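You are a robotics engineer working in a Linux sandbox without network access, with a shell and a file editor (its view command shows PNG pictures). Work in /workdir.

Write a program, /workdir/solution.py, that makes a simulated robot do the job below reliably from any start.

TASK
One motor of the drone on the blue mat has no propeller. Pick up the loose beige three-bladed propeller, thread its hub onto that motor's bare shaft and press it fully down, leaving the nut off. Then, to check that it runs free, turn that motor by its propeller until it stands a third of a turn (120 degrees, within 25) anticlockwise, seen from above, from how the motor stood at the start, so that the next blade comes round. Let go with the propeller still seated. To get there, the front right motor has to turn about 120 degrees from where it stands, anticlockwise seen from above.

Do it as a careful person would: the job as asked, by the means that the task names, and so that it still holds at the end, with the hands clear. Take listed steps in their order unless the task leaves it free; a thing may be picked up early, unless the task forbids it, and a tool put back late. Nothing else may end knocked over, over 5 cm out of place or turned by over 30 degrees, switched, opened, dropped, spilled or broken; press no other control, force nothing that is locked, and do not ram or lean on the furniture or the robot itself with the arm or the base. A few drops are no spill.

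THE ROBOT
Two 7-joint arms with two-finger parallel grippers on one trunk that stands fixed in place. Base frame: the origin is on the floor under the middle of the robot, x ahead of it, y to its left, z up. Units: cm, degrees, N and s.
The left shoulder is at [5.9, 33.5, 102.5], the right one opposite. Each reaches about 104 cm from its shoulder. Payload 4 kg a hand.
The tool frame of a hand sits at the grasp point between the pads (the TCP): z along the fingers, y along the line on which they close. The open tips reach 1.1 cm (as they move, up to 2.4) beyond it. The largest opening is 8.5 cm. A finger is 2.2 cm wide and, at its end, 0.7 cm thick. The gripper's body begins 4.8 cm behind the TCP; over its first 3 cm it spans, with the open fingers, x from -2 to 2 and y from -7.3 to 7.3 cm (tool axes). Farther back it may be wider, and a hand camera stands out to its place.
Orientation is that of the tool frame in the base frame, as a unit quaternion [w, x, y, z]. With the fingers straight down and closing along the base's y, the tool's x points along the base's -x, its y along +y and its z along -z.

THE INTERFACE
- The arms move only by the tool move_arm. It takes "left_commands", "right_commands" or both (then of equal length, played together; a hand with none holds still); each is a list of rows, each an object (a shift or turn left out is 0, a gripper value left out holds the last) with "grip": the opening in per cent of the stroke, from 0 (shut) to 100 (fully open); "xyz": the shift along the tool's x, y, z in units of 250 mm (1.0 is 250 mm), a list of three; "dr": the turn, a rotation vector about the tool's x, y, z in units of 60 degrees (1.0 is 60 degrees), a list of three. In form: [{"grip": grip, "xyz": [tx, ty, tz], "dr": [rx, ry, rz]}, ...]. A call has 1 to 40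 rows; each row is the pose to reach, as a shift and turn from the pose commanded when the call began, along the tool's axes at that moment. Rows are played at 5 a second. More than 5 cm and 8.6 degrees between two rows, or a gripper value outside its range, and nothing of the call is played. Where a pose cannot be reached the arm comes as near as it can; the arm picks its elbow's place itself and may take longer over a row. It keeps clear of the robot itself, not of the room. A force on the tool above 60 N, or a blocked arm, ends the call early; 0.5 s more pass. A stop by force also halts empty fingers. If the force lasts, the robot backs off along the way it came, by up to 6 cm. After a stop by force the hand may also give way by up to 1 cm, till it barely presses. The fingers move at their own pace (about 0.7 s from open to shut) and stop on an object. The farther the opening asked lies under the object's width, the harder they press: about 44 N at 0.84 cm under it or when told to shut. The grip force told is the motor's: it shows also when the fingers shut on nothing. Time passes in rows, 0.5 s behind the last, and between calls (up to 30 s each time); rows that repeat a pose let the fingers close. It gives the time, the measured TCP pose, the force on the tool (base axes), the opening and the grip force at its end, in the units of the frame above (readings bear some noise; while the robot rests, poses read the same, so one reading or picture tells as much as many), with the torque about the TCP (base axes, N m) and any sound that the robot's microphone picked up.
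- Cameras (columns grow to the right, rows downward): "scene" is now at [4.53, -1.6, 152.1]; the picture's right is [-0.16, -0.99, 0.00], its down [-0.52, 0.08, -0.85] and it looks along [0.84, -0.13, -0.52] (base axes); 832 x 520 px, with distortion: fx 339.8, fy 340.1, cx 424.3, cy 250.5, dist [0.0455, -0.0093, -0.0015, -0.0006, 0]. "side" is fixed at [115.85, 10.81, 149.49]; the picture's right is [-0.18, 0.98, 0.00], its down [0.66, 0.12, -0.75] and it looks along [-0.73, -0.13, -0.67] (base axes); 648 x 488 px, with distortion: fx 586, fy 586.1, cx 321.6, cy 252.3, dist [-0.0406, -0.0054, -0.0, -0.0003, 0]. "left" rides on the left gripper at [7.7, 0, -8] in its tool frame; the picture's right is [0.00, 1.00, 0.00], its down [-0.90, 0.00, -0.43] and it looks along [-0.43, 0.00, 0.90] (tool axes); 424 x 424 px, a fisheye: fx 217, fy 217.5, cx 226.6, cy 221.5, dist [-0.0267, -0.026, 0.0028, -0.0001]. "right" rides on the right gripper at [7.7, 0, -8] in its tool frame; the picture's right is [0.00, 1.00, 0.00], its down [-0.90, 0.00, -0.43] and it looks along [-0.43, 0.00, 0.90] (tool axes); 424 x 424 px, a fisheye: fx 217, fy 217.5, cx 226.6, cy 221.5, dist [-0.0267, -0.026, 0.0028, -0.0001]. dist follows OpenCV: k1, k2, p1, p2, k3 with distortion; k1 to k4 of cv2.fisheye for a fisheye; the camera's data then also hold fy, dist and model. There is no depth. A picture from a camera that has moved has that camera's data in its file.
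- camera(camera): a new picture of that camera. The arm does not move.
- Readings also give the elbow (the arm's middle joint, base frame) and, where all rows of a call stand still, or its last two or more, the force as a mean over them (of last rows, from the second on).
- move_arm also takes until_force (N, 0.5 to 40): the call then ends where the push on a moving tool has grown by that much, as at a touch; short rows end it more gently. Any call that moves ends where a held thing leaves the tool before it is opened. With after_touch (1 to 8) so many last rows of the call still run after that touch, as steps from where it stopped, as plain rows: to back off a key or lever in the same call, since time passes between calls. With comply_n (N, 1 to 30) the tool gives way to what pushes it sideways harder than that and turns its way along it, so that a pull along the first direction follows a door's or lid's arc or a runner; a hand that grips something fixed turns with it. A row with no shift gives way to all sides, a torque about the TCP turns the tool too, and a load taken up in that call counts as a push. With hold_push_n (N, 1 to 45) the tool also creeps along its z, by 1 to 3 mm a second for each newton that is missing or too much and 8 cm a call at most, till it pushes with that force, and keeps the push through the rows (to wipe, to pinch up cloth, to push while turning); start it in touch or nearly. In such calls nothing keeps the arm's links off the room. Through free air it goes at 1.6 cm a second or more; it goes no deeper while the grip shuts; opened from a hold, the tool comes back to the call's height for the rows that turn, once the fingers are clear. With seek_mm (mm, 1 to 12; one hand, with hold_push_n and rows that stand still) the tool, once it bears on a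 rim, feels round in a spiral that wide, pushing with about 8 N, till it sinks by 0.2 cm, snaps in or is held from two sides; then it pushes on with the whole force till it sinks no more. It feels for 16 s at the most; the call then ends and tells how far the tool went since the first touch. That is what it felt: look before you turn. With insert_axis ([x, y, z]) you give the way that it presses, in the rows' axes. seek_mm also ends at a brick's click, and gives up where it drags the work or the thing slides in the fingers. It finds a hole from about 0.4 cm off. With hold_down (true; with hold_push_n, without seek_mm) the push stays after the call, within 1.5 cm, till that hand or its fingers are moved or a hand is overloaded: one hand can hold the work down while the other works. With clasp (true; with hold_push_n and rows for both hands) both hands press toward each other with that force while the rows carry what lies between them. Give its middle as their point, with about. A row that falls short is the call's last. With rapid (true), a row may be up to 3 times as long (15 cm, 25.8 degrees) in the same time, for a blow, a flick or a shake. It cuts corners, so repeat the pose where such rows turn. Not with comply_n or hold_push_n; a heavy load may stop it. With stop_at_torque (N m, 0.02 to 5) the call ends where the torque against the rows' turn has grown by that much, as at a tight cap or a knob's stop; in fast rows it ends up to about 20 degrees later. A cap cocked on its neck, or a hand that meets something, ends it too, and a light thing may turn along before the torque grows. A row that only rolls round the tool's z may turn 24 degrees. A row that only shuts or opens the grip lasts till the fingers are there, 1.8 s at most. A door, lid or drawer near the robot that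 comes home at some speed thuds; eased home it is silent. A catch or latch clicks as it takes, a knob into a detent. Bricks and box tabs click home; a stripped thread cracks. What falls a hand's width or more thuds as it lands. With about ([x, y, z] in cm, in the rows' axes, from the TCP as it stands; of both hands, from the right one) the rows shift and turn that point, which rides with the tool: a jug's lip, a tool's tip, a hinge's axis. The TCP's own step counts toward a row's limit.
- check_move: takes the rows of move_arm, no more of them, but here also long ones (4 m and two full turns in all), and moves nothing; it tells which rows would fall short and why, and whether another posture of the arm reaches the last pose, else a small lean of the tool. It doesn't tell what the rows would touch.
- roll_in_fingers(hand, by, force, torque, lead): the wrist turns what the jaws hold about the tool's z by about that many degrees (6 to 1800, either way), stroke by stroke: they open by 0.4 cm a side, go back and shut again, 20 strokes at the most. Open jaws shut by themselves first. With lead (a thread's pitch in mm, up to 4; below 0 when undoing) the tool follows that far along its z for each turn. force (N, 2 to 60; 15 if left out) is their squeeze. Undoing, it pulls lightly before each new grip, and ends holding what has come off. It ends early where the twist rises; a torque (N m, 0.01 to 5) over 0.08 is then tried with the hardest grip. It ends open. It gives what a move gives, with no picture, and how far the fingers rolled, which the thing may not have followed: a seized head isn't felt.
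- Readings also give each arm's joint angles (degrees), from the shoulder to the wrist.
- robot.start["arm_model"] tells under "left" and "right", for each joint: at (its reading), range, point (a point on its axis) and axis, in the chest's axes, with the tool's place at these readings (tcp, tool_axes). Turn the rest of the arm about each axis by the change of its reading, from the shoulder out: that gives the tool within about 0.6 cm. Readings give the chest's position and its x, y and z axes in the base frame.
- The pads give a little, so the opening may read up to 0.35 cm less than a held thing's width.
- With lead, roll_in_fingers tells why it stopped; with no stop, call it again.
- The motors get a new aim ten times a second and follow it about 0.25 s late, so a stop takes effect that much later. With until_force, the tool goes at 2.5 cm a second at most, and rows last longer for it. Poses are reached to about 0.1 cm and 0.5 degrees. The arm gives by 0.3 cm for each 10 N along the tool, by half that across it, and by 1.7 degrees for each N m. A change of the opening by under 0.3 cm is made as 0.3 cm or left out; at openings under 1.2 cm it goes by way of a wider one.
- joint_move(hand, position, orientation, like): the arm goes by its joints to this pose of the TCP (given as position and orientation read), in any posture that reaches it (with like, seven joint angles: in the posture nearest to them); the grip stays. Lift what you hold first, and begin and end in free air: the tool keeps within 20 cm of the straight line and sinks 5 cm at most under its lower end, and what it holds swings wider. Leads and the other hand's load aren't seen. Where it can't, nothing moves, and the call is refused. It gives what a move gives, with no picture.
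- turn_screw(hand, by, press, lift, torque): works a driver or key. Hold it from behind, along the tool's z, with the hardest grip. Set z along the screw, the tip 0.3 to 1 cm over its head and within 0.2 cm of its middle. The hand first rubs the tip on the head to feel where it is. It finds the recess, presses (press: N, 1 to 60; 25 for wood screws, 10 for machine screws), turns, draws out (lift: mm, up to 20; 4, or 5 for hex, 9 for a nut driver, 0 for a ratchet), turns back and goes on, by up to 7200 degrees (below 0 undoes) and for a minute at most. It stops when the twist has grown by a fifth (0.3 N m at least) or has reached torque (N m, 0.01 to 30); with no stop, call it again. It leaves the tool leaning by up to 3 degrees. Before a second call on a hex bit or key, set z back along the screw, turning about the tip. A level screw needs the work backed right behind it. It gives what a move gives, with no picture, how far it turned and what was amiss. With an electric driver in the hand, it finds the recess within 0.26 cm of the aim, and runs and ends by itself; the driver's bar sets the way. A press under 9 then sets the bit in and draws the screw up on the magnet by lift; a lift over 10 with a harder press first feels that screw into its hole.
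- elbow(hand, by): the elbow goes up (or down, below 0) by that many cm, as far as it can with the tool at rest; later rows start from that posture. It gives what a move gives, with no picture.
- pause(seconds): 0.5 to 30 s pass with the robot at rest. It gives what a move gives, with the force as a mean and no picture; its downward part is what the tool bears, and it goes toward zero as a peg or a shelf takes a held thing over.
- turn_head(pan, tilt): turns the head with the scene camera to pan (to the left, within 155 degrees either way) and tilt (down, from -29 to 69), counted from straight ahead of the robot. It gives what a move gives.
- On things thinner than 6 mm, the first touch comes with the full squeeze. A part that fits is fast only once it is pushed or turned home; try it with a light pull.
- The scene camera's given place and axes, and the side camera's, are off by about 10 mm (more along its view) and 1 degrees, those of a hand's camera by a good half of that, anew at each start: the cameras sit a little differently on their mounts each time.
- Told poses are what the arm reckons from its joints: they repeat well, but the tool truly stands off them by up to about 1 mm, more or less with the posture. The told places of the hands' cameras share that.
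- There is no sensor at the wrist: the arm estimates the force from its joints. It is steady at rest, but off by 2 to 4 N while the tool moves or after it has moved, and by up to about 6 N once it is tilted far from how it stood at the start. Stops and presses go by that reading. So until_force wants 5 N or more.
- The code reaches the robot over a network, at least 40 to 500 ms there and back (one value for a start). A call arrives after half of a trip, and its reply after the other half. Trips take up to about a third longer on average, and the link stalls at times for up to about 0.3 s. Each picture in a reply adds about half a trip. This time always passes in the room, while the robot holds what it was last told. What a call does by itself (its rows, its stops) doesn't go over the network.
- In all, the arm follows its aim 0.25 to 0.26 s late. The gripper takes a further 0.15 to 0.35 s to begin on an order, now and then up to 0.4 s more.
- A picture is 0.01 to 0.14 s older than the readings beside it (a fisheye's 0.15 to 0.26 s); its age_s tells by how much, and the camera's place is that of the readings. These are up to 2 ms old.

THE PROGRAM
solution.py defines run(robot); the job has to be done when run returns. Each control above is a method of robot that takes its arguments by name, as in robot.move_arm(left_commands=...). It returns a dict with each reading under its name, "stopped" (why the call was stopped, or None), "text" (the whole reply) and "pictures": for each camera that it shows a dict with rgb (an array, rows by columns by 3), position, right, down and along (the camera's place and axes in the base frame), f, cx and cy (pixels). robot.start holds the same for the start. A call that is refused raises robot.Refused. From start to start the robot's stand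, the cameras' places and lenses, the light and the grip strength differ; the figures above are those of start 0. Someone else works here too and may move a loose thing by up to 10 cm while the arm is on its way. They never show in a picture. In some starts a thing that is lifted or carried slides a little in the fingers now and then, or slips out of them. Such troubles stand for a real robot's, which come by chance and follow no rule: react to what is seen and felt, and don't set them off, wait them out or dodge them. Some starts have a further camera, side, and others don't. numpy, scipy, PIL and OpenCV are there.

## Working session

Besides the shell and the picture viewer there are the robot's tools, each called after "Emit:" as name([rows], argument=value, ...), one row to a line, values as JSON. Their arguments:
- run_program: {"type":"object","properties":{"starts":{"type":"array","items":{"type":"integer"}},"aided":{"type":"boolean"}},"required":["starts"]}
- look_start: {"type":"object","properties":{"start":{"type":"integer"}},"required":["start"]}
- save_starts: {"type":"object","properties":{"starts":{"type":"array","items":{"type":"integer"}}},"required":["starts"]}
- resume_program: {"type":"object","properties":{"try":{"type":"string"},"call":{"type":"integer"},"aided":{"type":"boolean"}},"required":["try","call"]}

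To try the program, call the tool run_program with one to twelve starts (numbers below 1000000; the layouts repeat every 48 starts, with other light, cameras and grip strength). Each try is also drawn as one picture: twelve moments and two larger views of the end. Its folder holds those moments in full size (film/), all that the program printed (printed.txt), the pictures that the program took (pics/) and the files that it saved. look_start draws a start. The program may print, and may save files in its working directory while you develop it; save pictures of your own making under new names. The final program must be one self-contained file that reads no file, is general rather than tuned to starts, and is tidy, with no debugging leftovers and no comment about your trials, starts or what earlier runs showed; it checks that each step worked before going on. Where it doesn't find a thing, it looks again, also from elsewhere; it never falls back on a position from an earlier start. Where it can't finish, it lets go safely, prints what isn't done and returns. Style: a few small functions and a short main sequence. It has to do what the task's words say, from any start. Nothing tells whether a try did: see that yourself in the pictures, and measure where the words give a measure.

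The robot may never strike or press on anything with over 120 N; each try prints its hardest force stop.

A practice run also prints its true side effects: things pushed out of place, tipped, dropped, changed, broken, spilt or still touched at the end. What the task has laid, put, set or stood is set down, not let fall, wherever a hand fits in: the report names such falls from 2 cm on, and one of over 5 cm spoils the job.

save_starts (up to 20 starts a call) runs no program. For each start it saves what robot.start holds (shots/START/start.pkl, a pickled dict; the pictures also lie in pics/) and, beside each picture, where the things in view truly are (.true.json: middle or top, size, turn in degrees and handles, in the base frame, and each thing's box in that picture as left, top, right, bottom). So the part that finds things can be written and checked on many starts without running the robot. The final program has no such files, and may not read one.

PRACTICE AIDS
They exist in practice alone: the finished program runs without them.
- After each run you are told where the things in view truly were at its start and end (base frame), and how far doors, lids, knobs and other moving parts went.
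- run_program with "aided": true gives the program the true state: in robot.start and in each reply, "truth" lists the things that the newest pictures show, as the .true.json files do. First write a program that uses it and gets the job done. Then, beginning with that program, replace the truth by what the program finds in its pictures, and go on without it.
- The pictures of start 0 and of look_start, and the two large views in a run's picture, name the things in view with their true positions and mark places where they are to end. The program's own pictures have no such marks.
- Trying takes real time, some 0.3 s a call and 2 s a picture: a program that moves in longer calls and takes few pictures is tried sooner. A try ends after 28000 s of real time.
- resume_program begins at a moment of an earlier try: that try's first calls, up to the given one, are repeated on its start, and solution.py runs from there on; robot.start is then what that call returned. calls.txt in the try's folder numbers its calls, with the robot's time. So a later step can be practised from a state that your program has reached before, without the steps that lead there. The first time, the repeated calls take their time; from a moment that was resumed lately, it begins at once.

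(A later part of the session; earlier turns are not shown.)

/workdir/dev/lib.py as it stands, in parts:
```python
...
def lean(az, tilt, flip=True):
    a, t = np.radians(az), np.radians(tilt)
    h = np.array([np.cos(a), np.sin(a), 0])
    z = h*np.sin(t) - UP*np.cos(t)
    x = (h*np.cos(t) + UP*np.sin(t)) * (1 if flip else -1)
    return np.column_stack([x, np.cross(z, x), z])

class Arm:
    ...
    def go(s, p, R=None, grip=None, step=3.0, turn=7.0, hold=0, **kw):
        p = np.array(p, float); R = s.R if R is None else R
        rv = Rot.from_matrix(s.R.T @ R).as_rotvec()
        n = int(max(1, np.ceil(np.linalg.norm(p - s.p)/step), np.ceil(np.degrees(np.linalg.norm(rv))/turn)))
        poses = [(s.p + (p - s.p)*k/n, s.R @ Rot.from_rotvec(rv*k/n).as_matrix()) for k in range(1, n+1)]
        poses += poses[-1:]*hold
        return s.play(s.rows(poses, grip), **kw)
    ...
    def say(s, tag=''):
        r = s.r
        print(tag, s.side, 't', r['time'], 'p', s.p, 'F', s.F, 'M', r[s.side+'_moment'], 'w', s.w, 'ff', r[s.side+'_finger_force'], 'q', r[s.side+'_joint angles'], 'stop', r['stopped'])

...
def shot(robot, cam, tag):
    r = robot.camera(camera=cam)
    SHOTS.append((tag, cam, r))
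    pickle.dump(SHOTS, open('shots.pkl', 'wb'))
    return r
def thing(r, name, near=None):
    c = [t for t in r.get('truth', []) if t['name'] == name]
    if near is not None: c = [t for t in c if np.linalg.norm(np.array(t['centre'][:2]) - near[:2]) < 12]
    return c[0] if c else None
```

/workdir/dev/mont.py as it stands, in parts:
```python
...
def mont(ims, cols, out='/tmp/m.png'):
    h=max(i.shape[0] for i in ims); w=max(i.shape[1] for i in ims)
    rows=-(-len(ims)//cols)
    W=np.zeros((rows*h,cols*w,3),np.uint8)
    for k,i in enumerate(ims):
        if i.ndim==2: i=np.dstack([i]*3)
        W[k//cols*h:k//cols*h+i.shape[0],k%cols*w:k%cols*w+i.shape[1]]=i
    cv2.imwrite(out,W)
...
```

View /tmp/m.png

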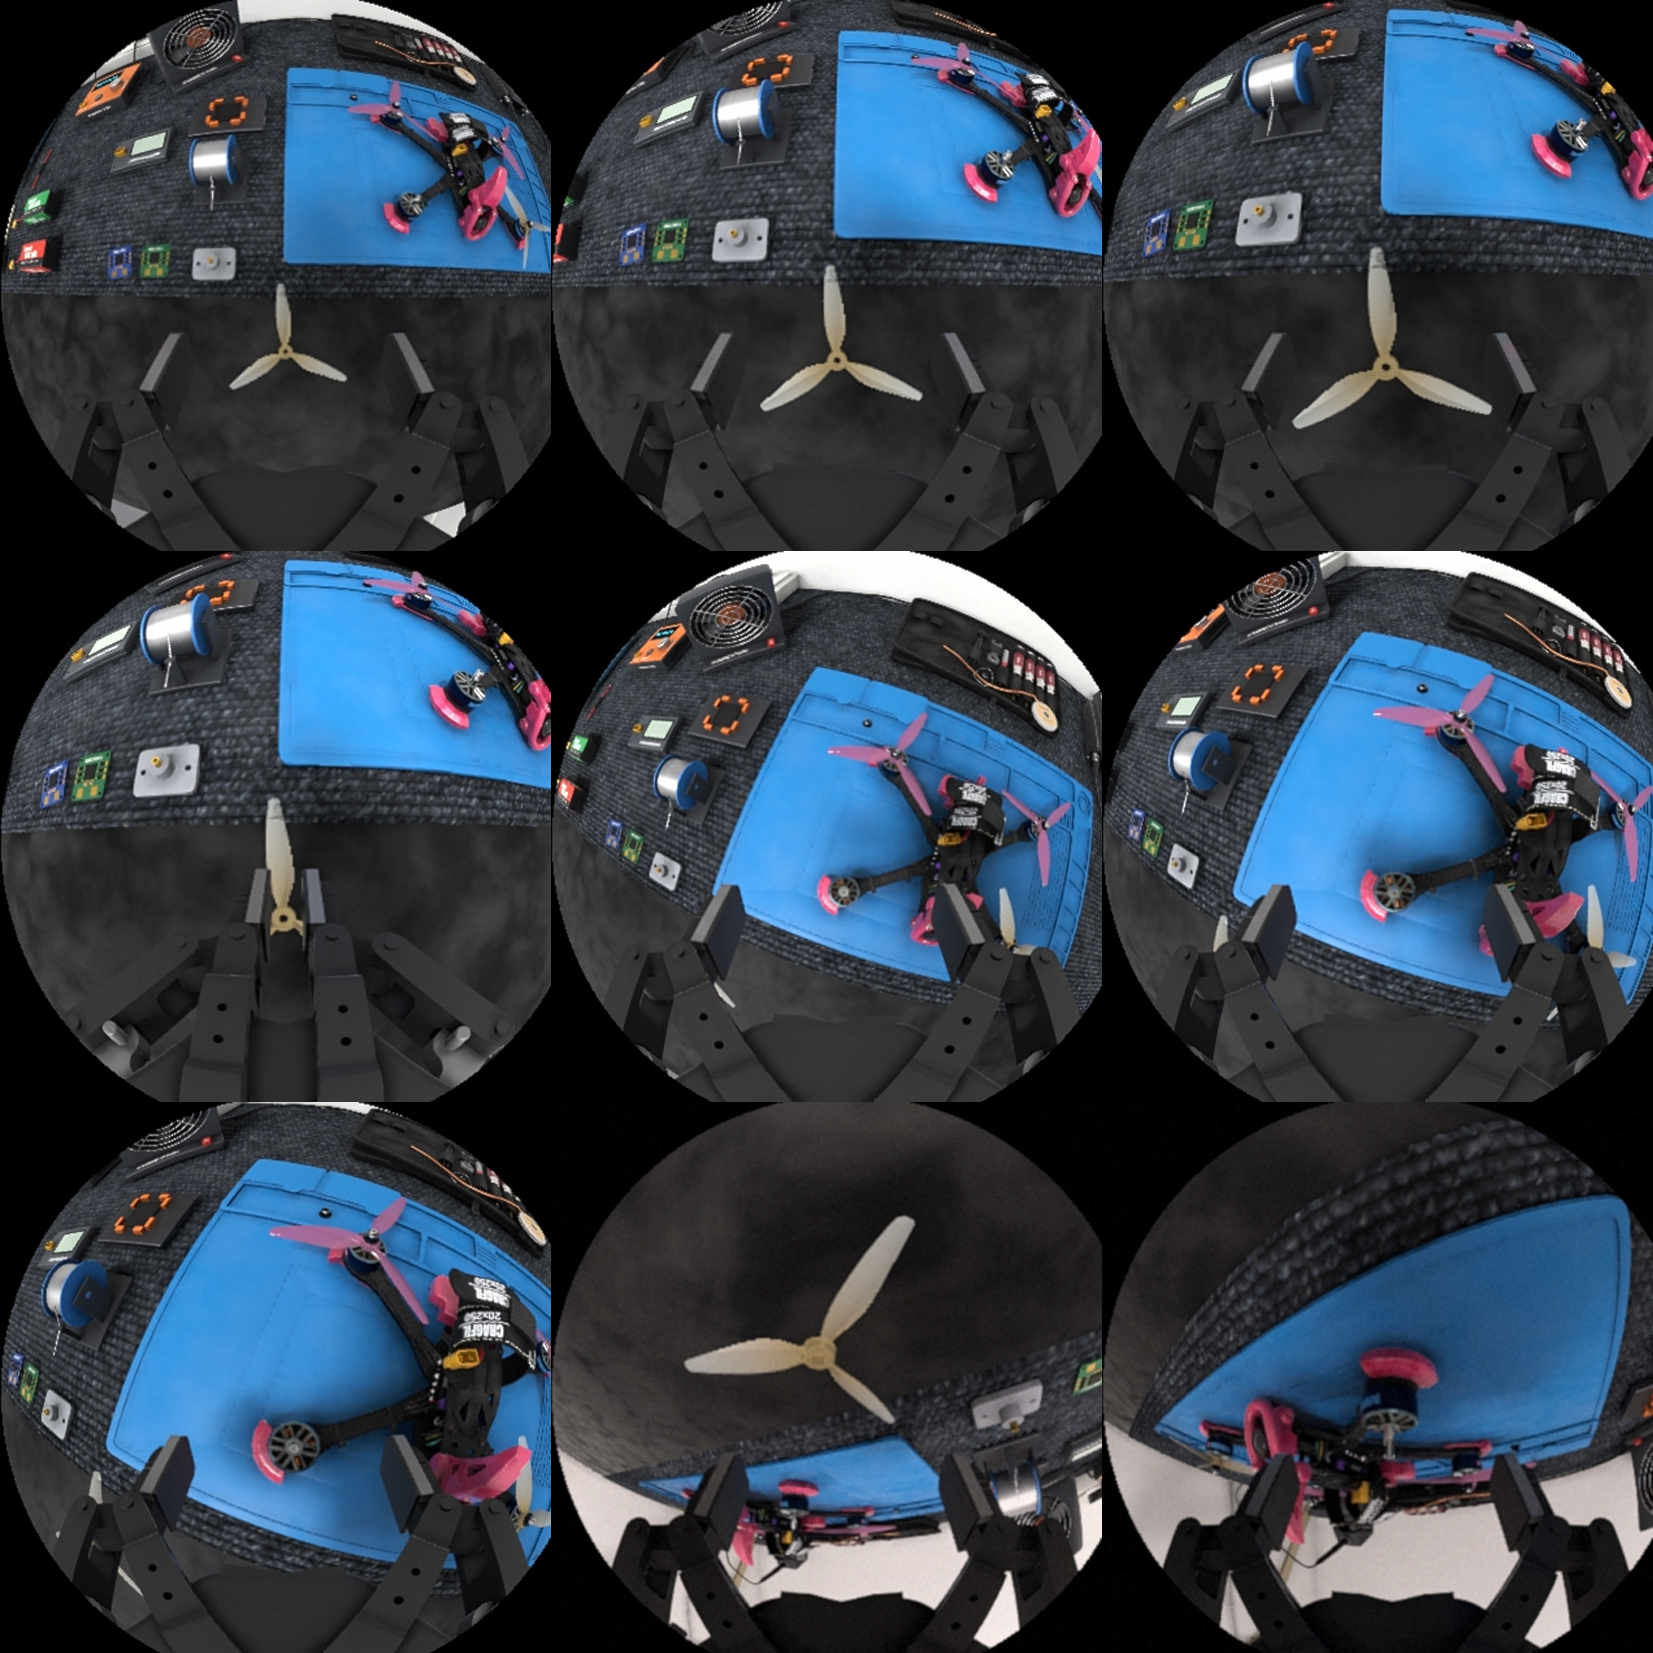

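```bash
cd /workdir; cat > dev/cam.py <<'E'
import numpy as np, cv2, pickle
def project(pic, P):
    d = np.asarray(P, float) - pic['position']
    x, y, z = d @ pic['right'], d @ pic['down'], d @ pic['along']
    k = pic['dist']
    if pic['model'] == 'fisheye':
        r = np.hypot(x, y) + 1e-12; t = np.arctan2(r, z)
        s = t*(1 + k[0]*t**2 + k[1]*t**4 + k[2]*t**6 + k[3]*t**8)/r
        u, v = x*s, y*s
    else:
        x, y = x/z, y/z; r2 = x*x + y*y
        s = 1 + k[0]*r2 + k[1]*r2**2 + k[4]*r2**3
        u = x*s + 2*k[2]*x*y + k[3]*(r2 + 2*x*x); v = y*s + k[2]*(r2 + 2*y*y) + 2*k[3]*x*y
    return np.stack([pic['f']*u + pic['cx'], pic['fy']*v + pic['cy']], -1)
def top(pic, c, half, res):
    n = int(half/res); a = np.arange(-n, n+1)*res
    X, Y = np.meshgrid(c[0] - a, c[1] - a, indexing='ij')
    uv = project(pic, np.dstack([X, Y, np.full_like(X, c[2])])).astype(np.float32)
    return cv2.remap(pic['rgb'], uv[..., 0], uv[..., 1], cv2.INTER_CUBIC)
E
cat > /tmp/a.py <<'E'
import sys; sys.path.insert(0,'dev')
from cam import *; from mont import mont
S=pickle.load(open('runs/004_start0/shots.pkl','rb'))
d={t:r['pictures'][c] for t,c,r in S}
def crop(p,P,h,s):
    u,v=project(p,P).astype(int); return cv2.resize(p['rgb'][v-h:v+h,u-h:u+h],None,fx=s,fy=s,interpolation=cv2.INTER_CUBIC)
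ims=[top(d['prop4'],[66.2,4.5,80.7],7,.025),top(d['prop4'],[66.2,4.5,80.7],2.8,.01),top(d['motor4'],[80.3,-8,83.8],2.8,.01),
 crop(d['propside'],[66.2,4.5,80.4],40,7)[::-1,::-1],crop(d['motorside'],[80.3,-8,83.4],47,6)[::-1,::-1],crop(d['prop4'],[80.3,-8,83.4],35,8)]
mont([i[...,::-1] for i in ims],3)
for t,c,r in S:
    for x in r['truth']:
        if x['name']=='propeller' and x['centre'][2]<82: print(t,x)
E
python3 /tmp/a.py
```

```text
prop16 {'name': 'propeller', 'centre': [67.3, 4.5, 80.4], 'size': [11.4, 10.4, 0.7], 'yaw': -90.0, 'tilt': 2, 'foot_top_z': [79.9, 80.9]}
prop8 {'name': 'propeller', 'centre': [67.3, 4.5, 80.4], 'size': [11.4, 10.4, 0.7], 'yaw': -90.0, 'tilt': 2, 'foot_top_z': [79.9, 80.9]}
prop4 {'name': 'propeller', 'centre': [67.3, 4.5, 80.4], 'size': [11.4, 10.4, 0.7], 'yaw': -90.0, 'tilt': 2, 'foot_top_z': [79.9, 80.9]}
prop closed {'name': 'propeller', 'centre': [67.3, 4.5, 80.4], 'size': [11.4, 10.4, 0.7], 'yaw': -90.0, 'tilt': 2, 'foot_top_z': [79.9, 80.9]}
motor14 {'name': 'propeller', 'centre': [67.3, 4.5, 80.4], 'size': [11.4, 10.4, 0.7], 'yaw': -90.0, 'tilt': 2, 'foot_top_z': [79.9, 80.9]}
motor8 {'name': 'propeller', 'centre': [67.3, 4.5, 80.4], 'size': [11.4, 10.4, 0.7], 'yaw': -90.0, 'tilt': 2, 'foot_top_z': [79.9, 80.9]}
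motor4 {'name': 'propeller', 'centre': [67.3, 4.5, 80.4], 'size': [11.4, 10.4, 0.7], 'yaw': -90.0, 'tilt': 2, 'foot_top_z': [79.9, 80.9]}
propside {'name': 'propeller', 'centre': [67.3, 4.5, 80.4], 'size': [11.4, 10.4, 0.7], 'yaw': -90.0, 'tilt': 2, 'foot_top_z': [79.9, 80.9]}
motorside {'name': 'propeller', 'centre': [67.3, 4.5, 80.4], 'size': [11.4, 10.4, 0.7], 'yaw': -90.0, 'tilt': 2, 'foot_top_z': [79.9, 80.9]}
```

View /tmp/m.png

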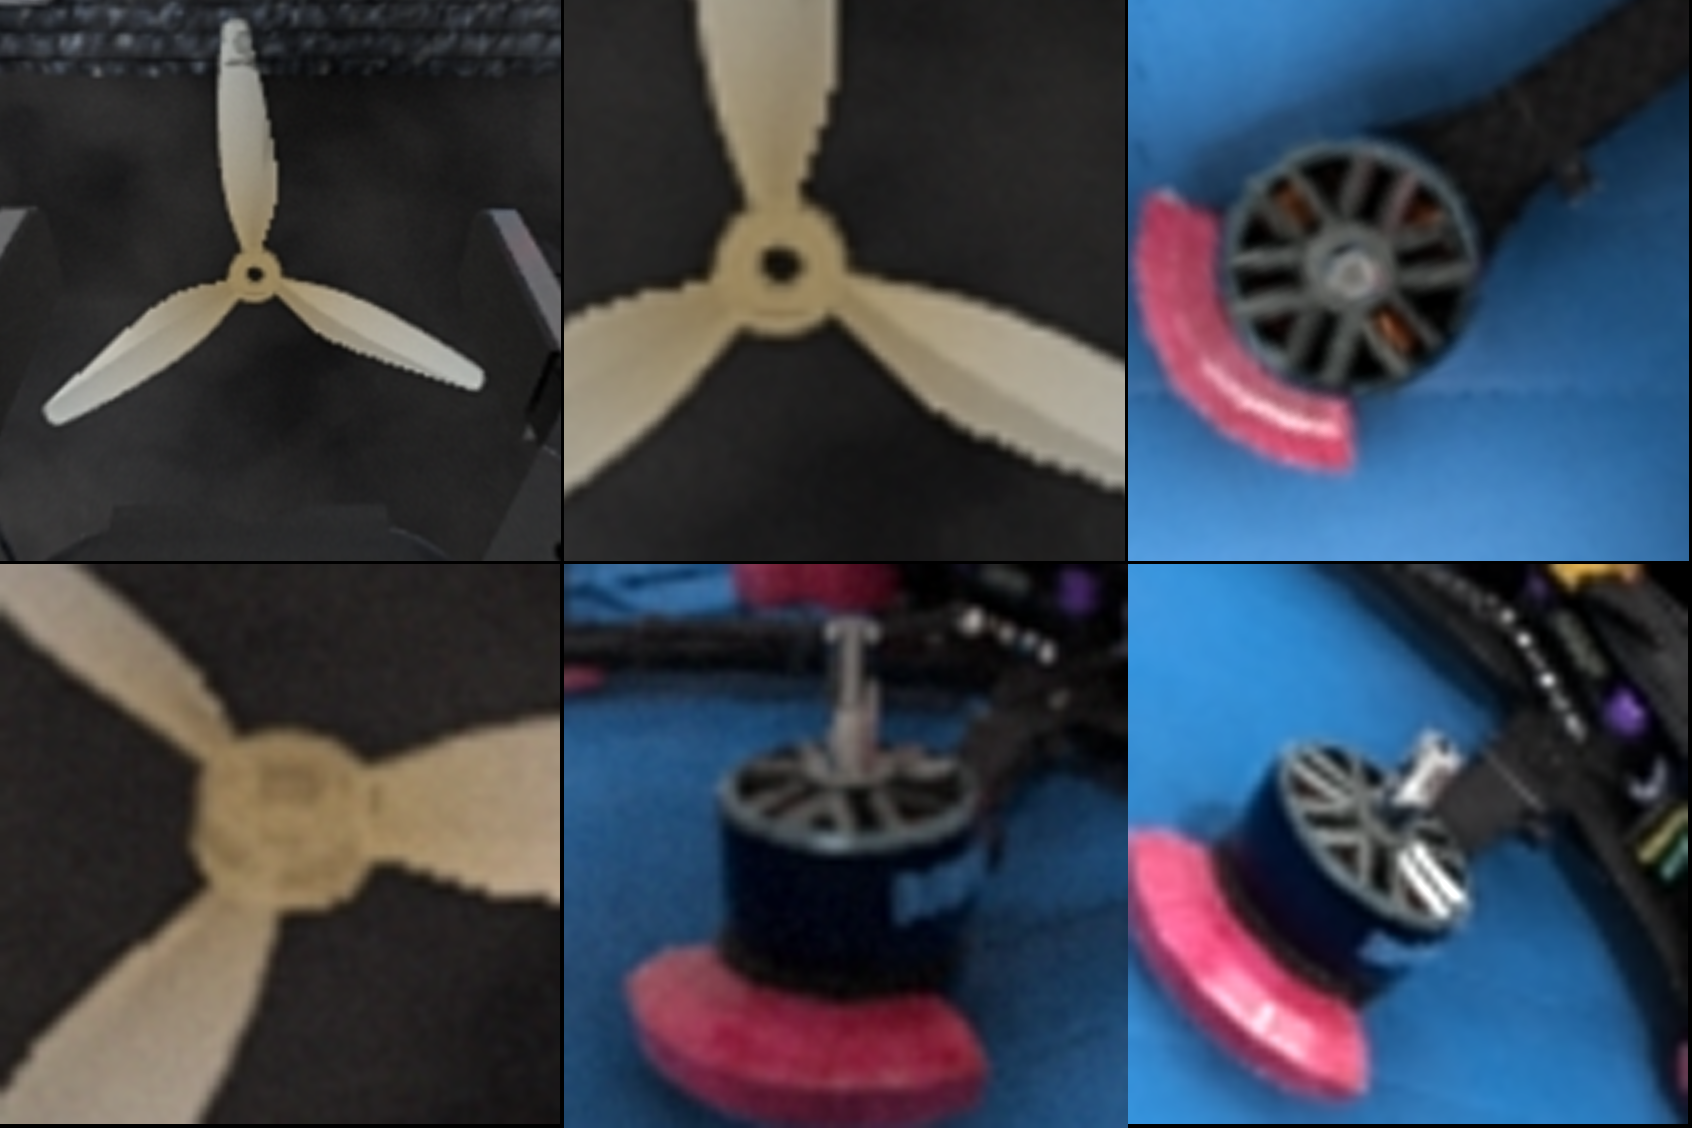

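```bash
cd /workdir; cat > dev/e2.py <<'E'
def run(robot):
    A = Arm(robot, 'right')
    M = np.array(thing(robot.start, 'front right motor')['centre'])
    P = M + [-14.3, 12.7, -2.7]
    A.go([48, -18, 108], lean(90, 0))
    A.go([55, -10, 104], lean(20, 20))
    C = (M + P)/2
    def view(tag, p, az, tilt, roll=0, grip=None):
        A.go(p, lean(az, tilt) @ Rot.from_euler('z', roll, degrees=True).as_matrix(), grip=grip, hold=2); A.say(tag)
        shot(robot, 'right', tag)
    view('c0', C + [-3, 0, 16], 25, 35)
    view('c1', C + [-3, 0, 16], 25, 35, 50)
    view('c2', C + [-3, 0, 16], 25, 35, -50)
    view('c3', C + [-3, 0, 12], 25, 20)
    view('c4', C + [3, 0, 12], 25, 55)
    view('c5', C + [0, 0, 12], -15, 40)
    view('c6', C + [0, 0, 12], 60, 40)
    view('p0', P + [0, 0, 5], 0, 35)
    view('p1', P + [0, 5, 5], 0, 35)
    view('p2', P + [0, -5, 5], 0, 35)
    view('p3', P + [5, 0, 6], 0, 35)
    view('b0', M + [3, 6, 8], 0, 35)
    view('b1', M + [3, 6, 8], 0, 35, grip=40)
    view('b2', M + [3, 6, 8], 0, 35, grip=16)
    view('b3', M + [3, 6, 8], 0, 35, grip=0)
    view('m0', M + [0, 0, 5], 0, 35, grip=100)
    view('m1', M + [-3, 0, 5], 0, 35)
    view('m2', M + [-3, 4, 5], 0, 35)
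    view('m3', M + [-7, 0, 5], 0, 35)
E
cat dev/lib.py dev/e2.py > solution.py
```

```text
(no output)
```

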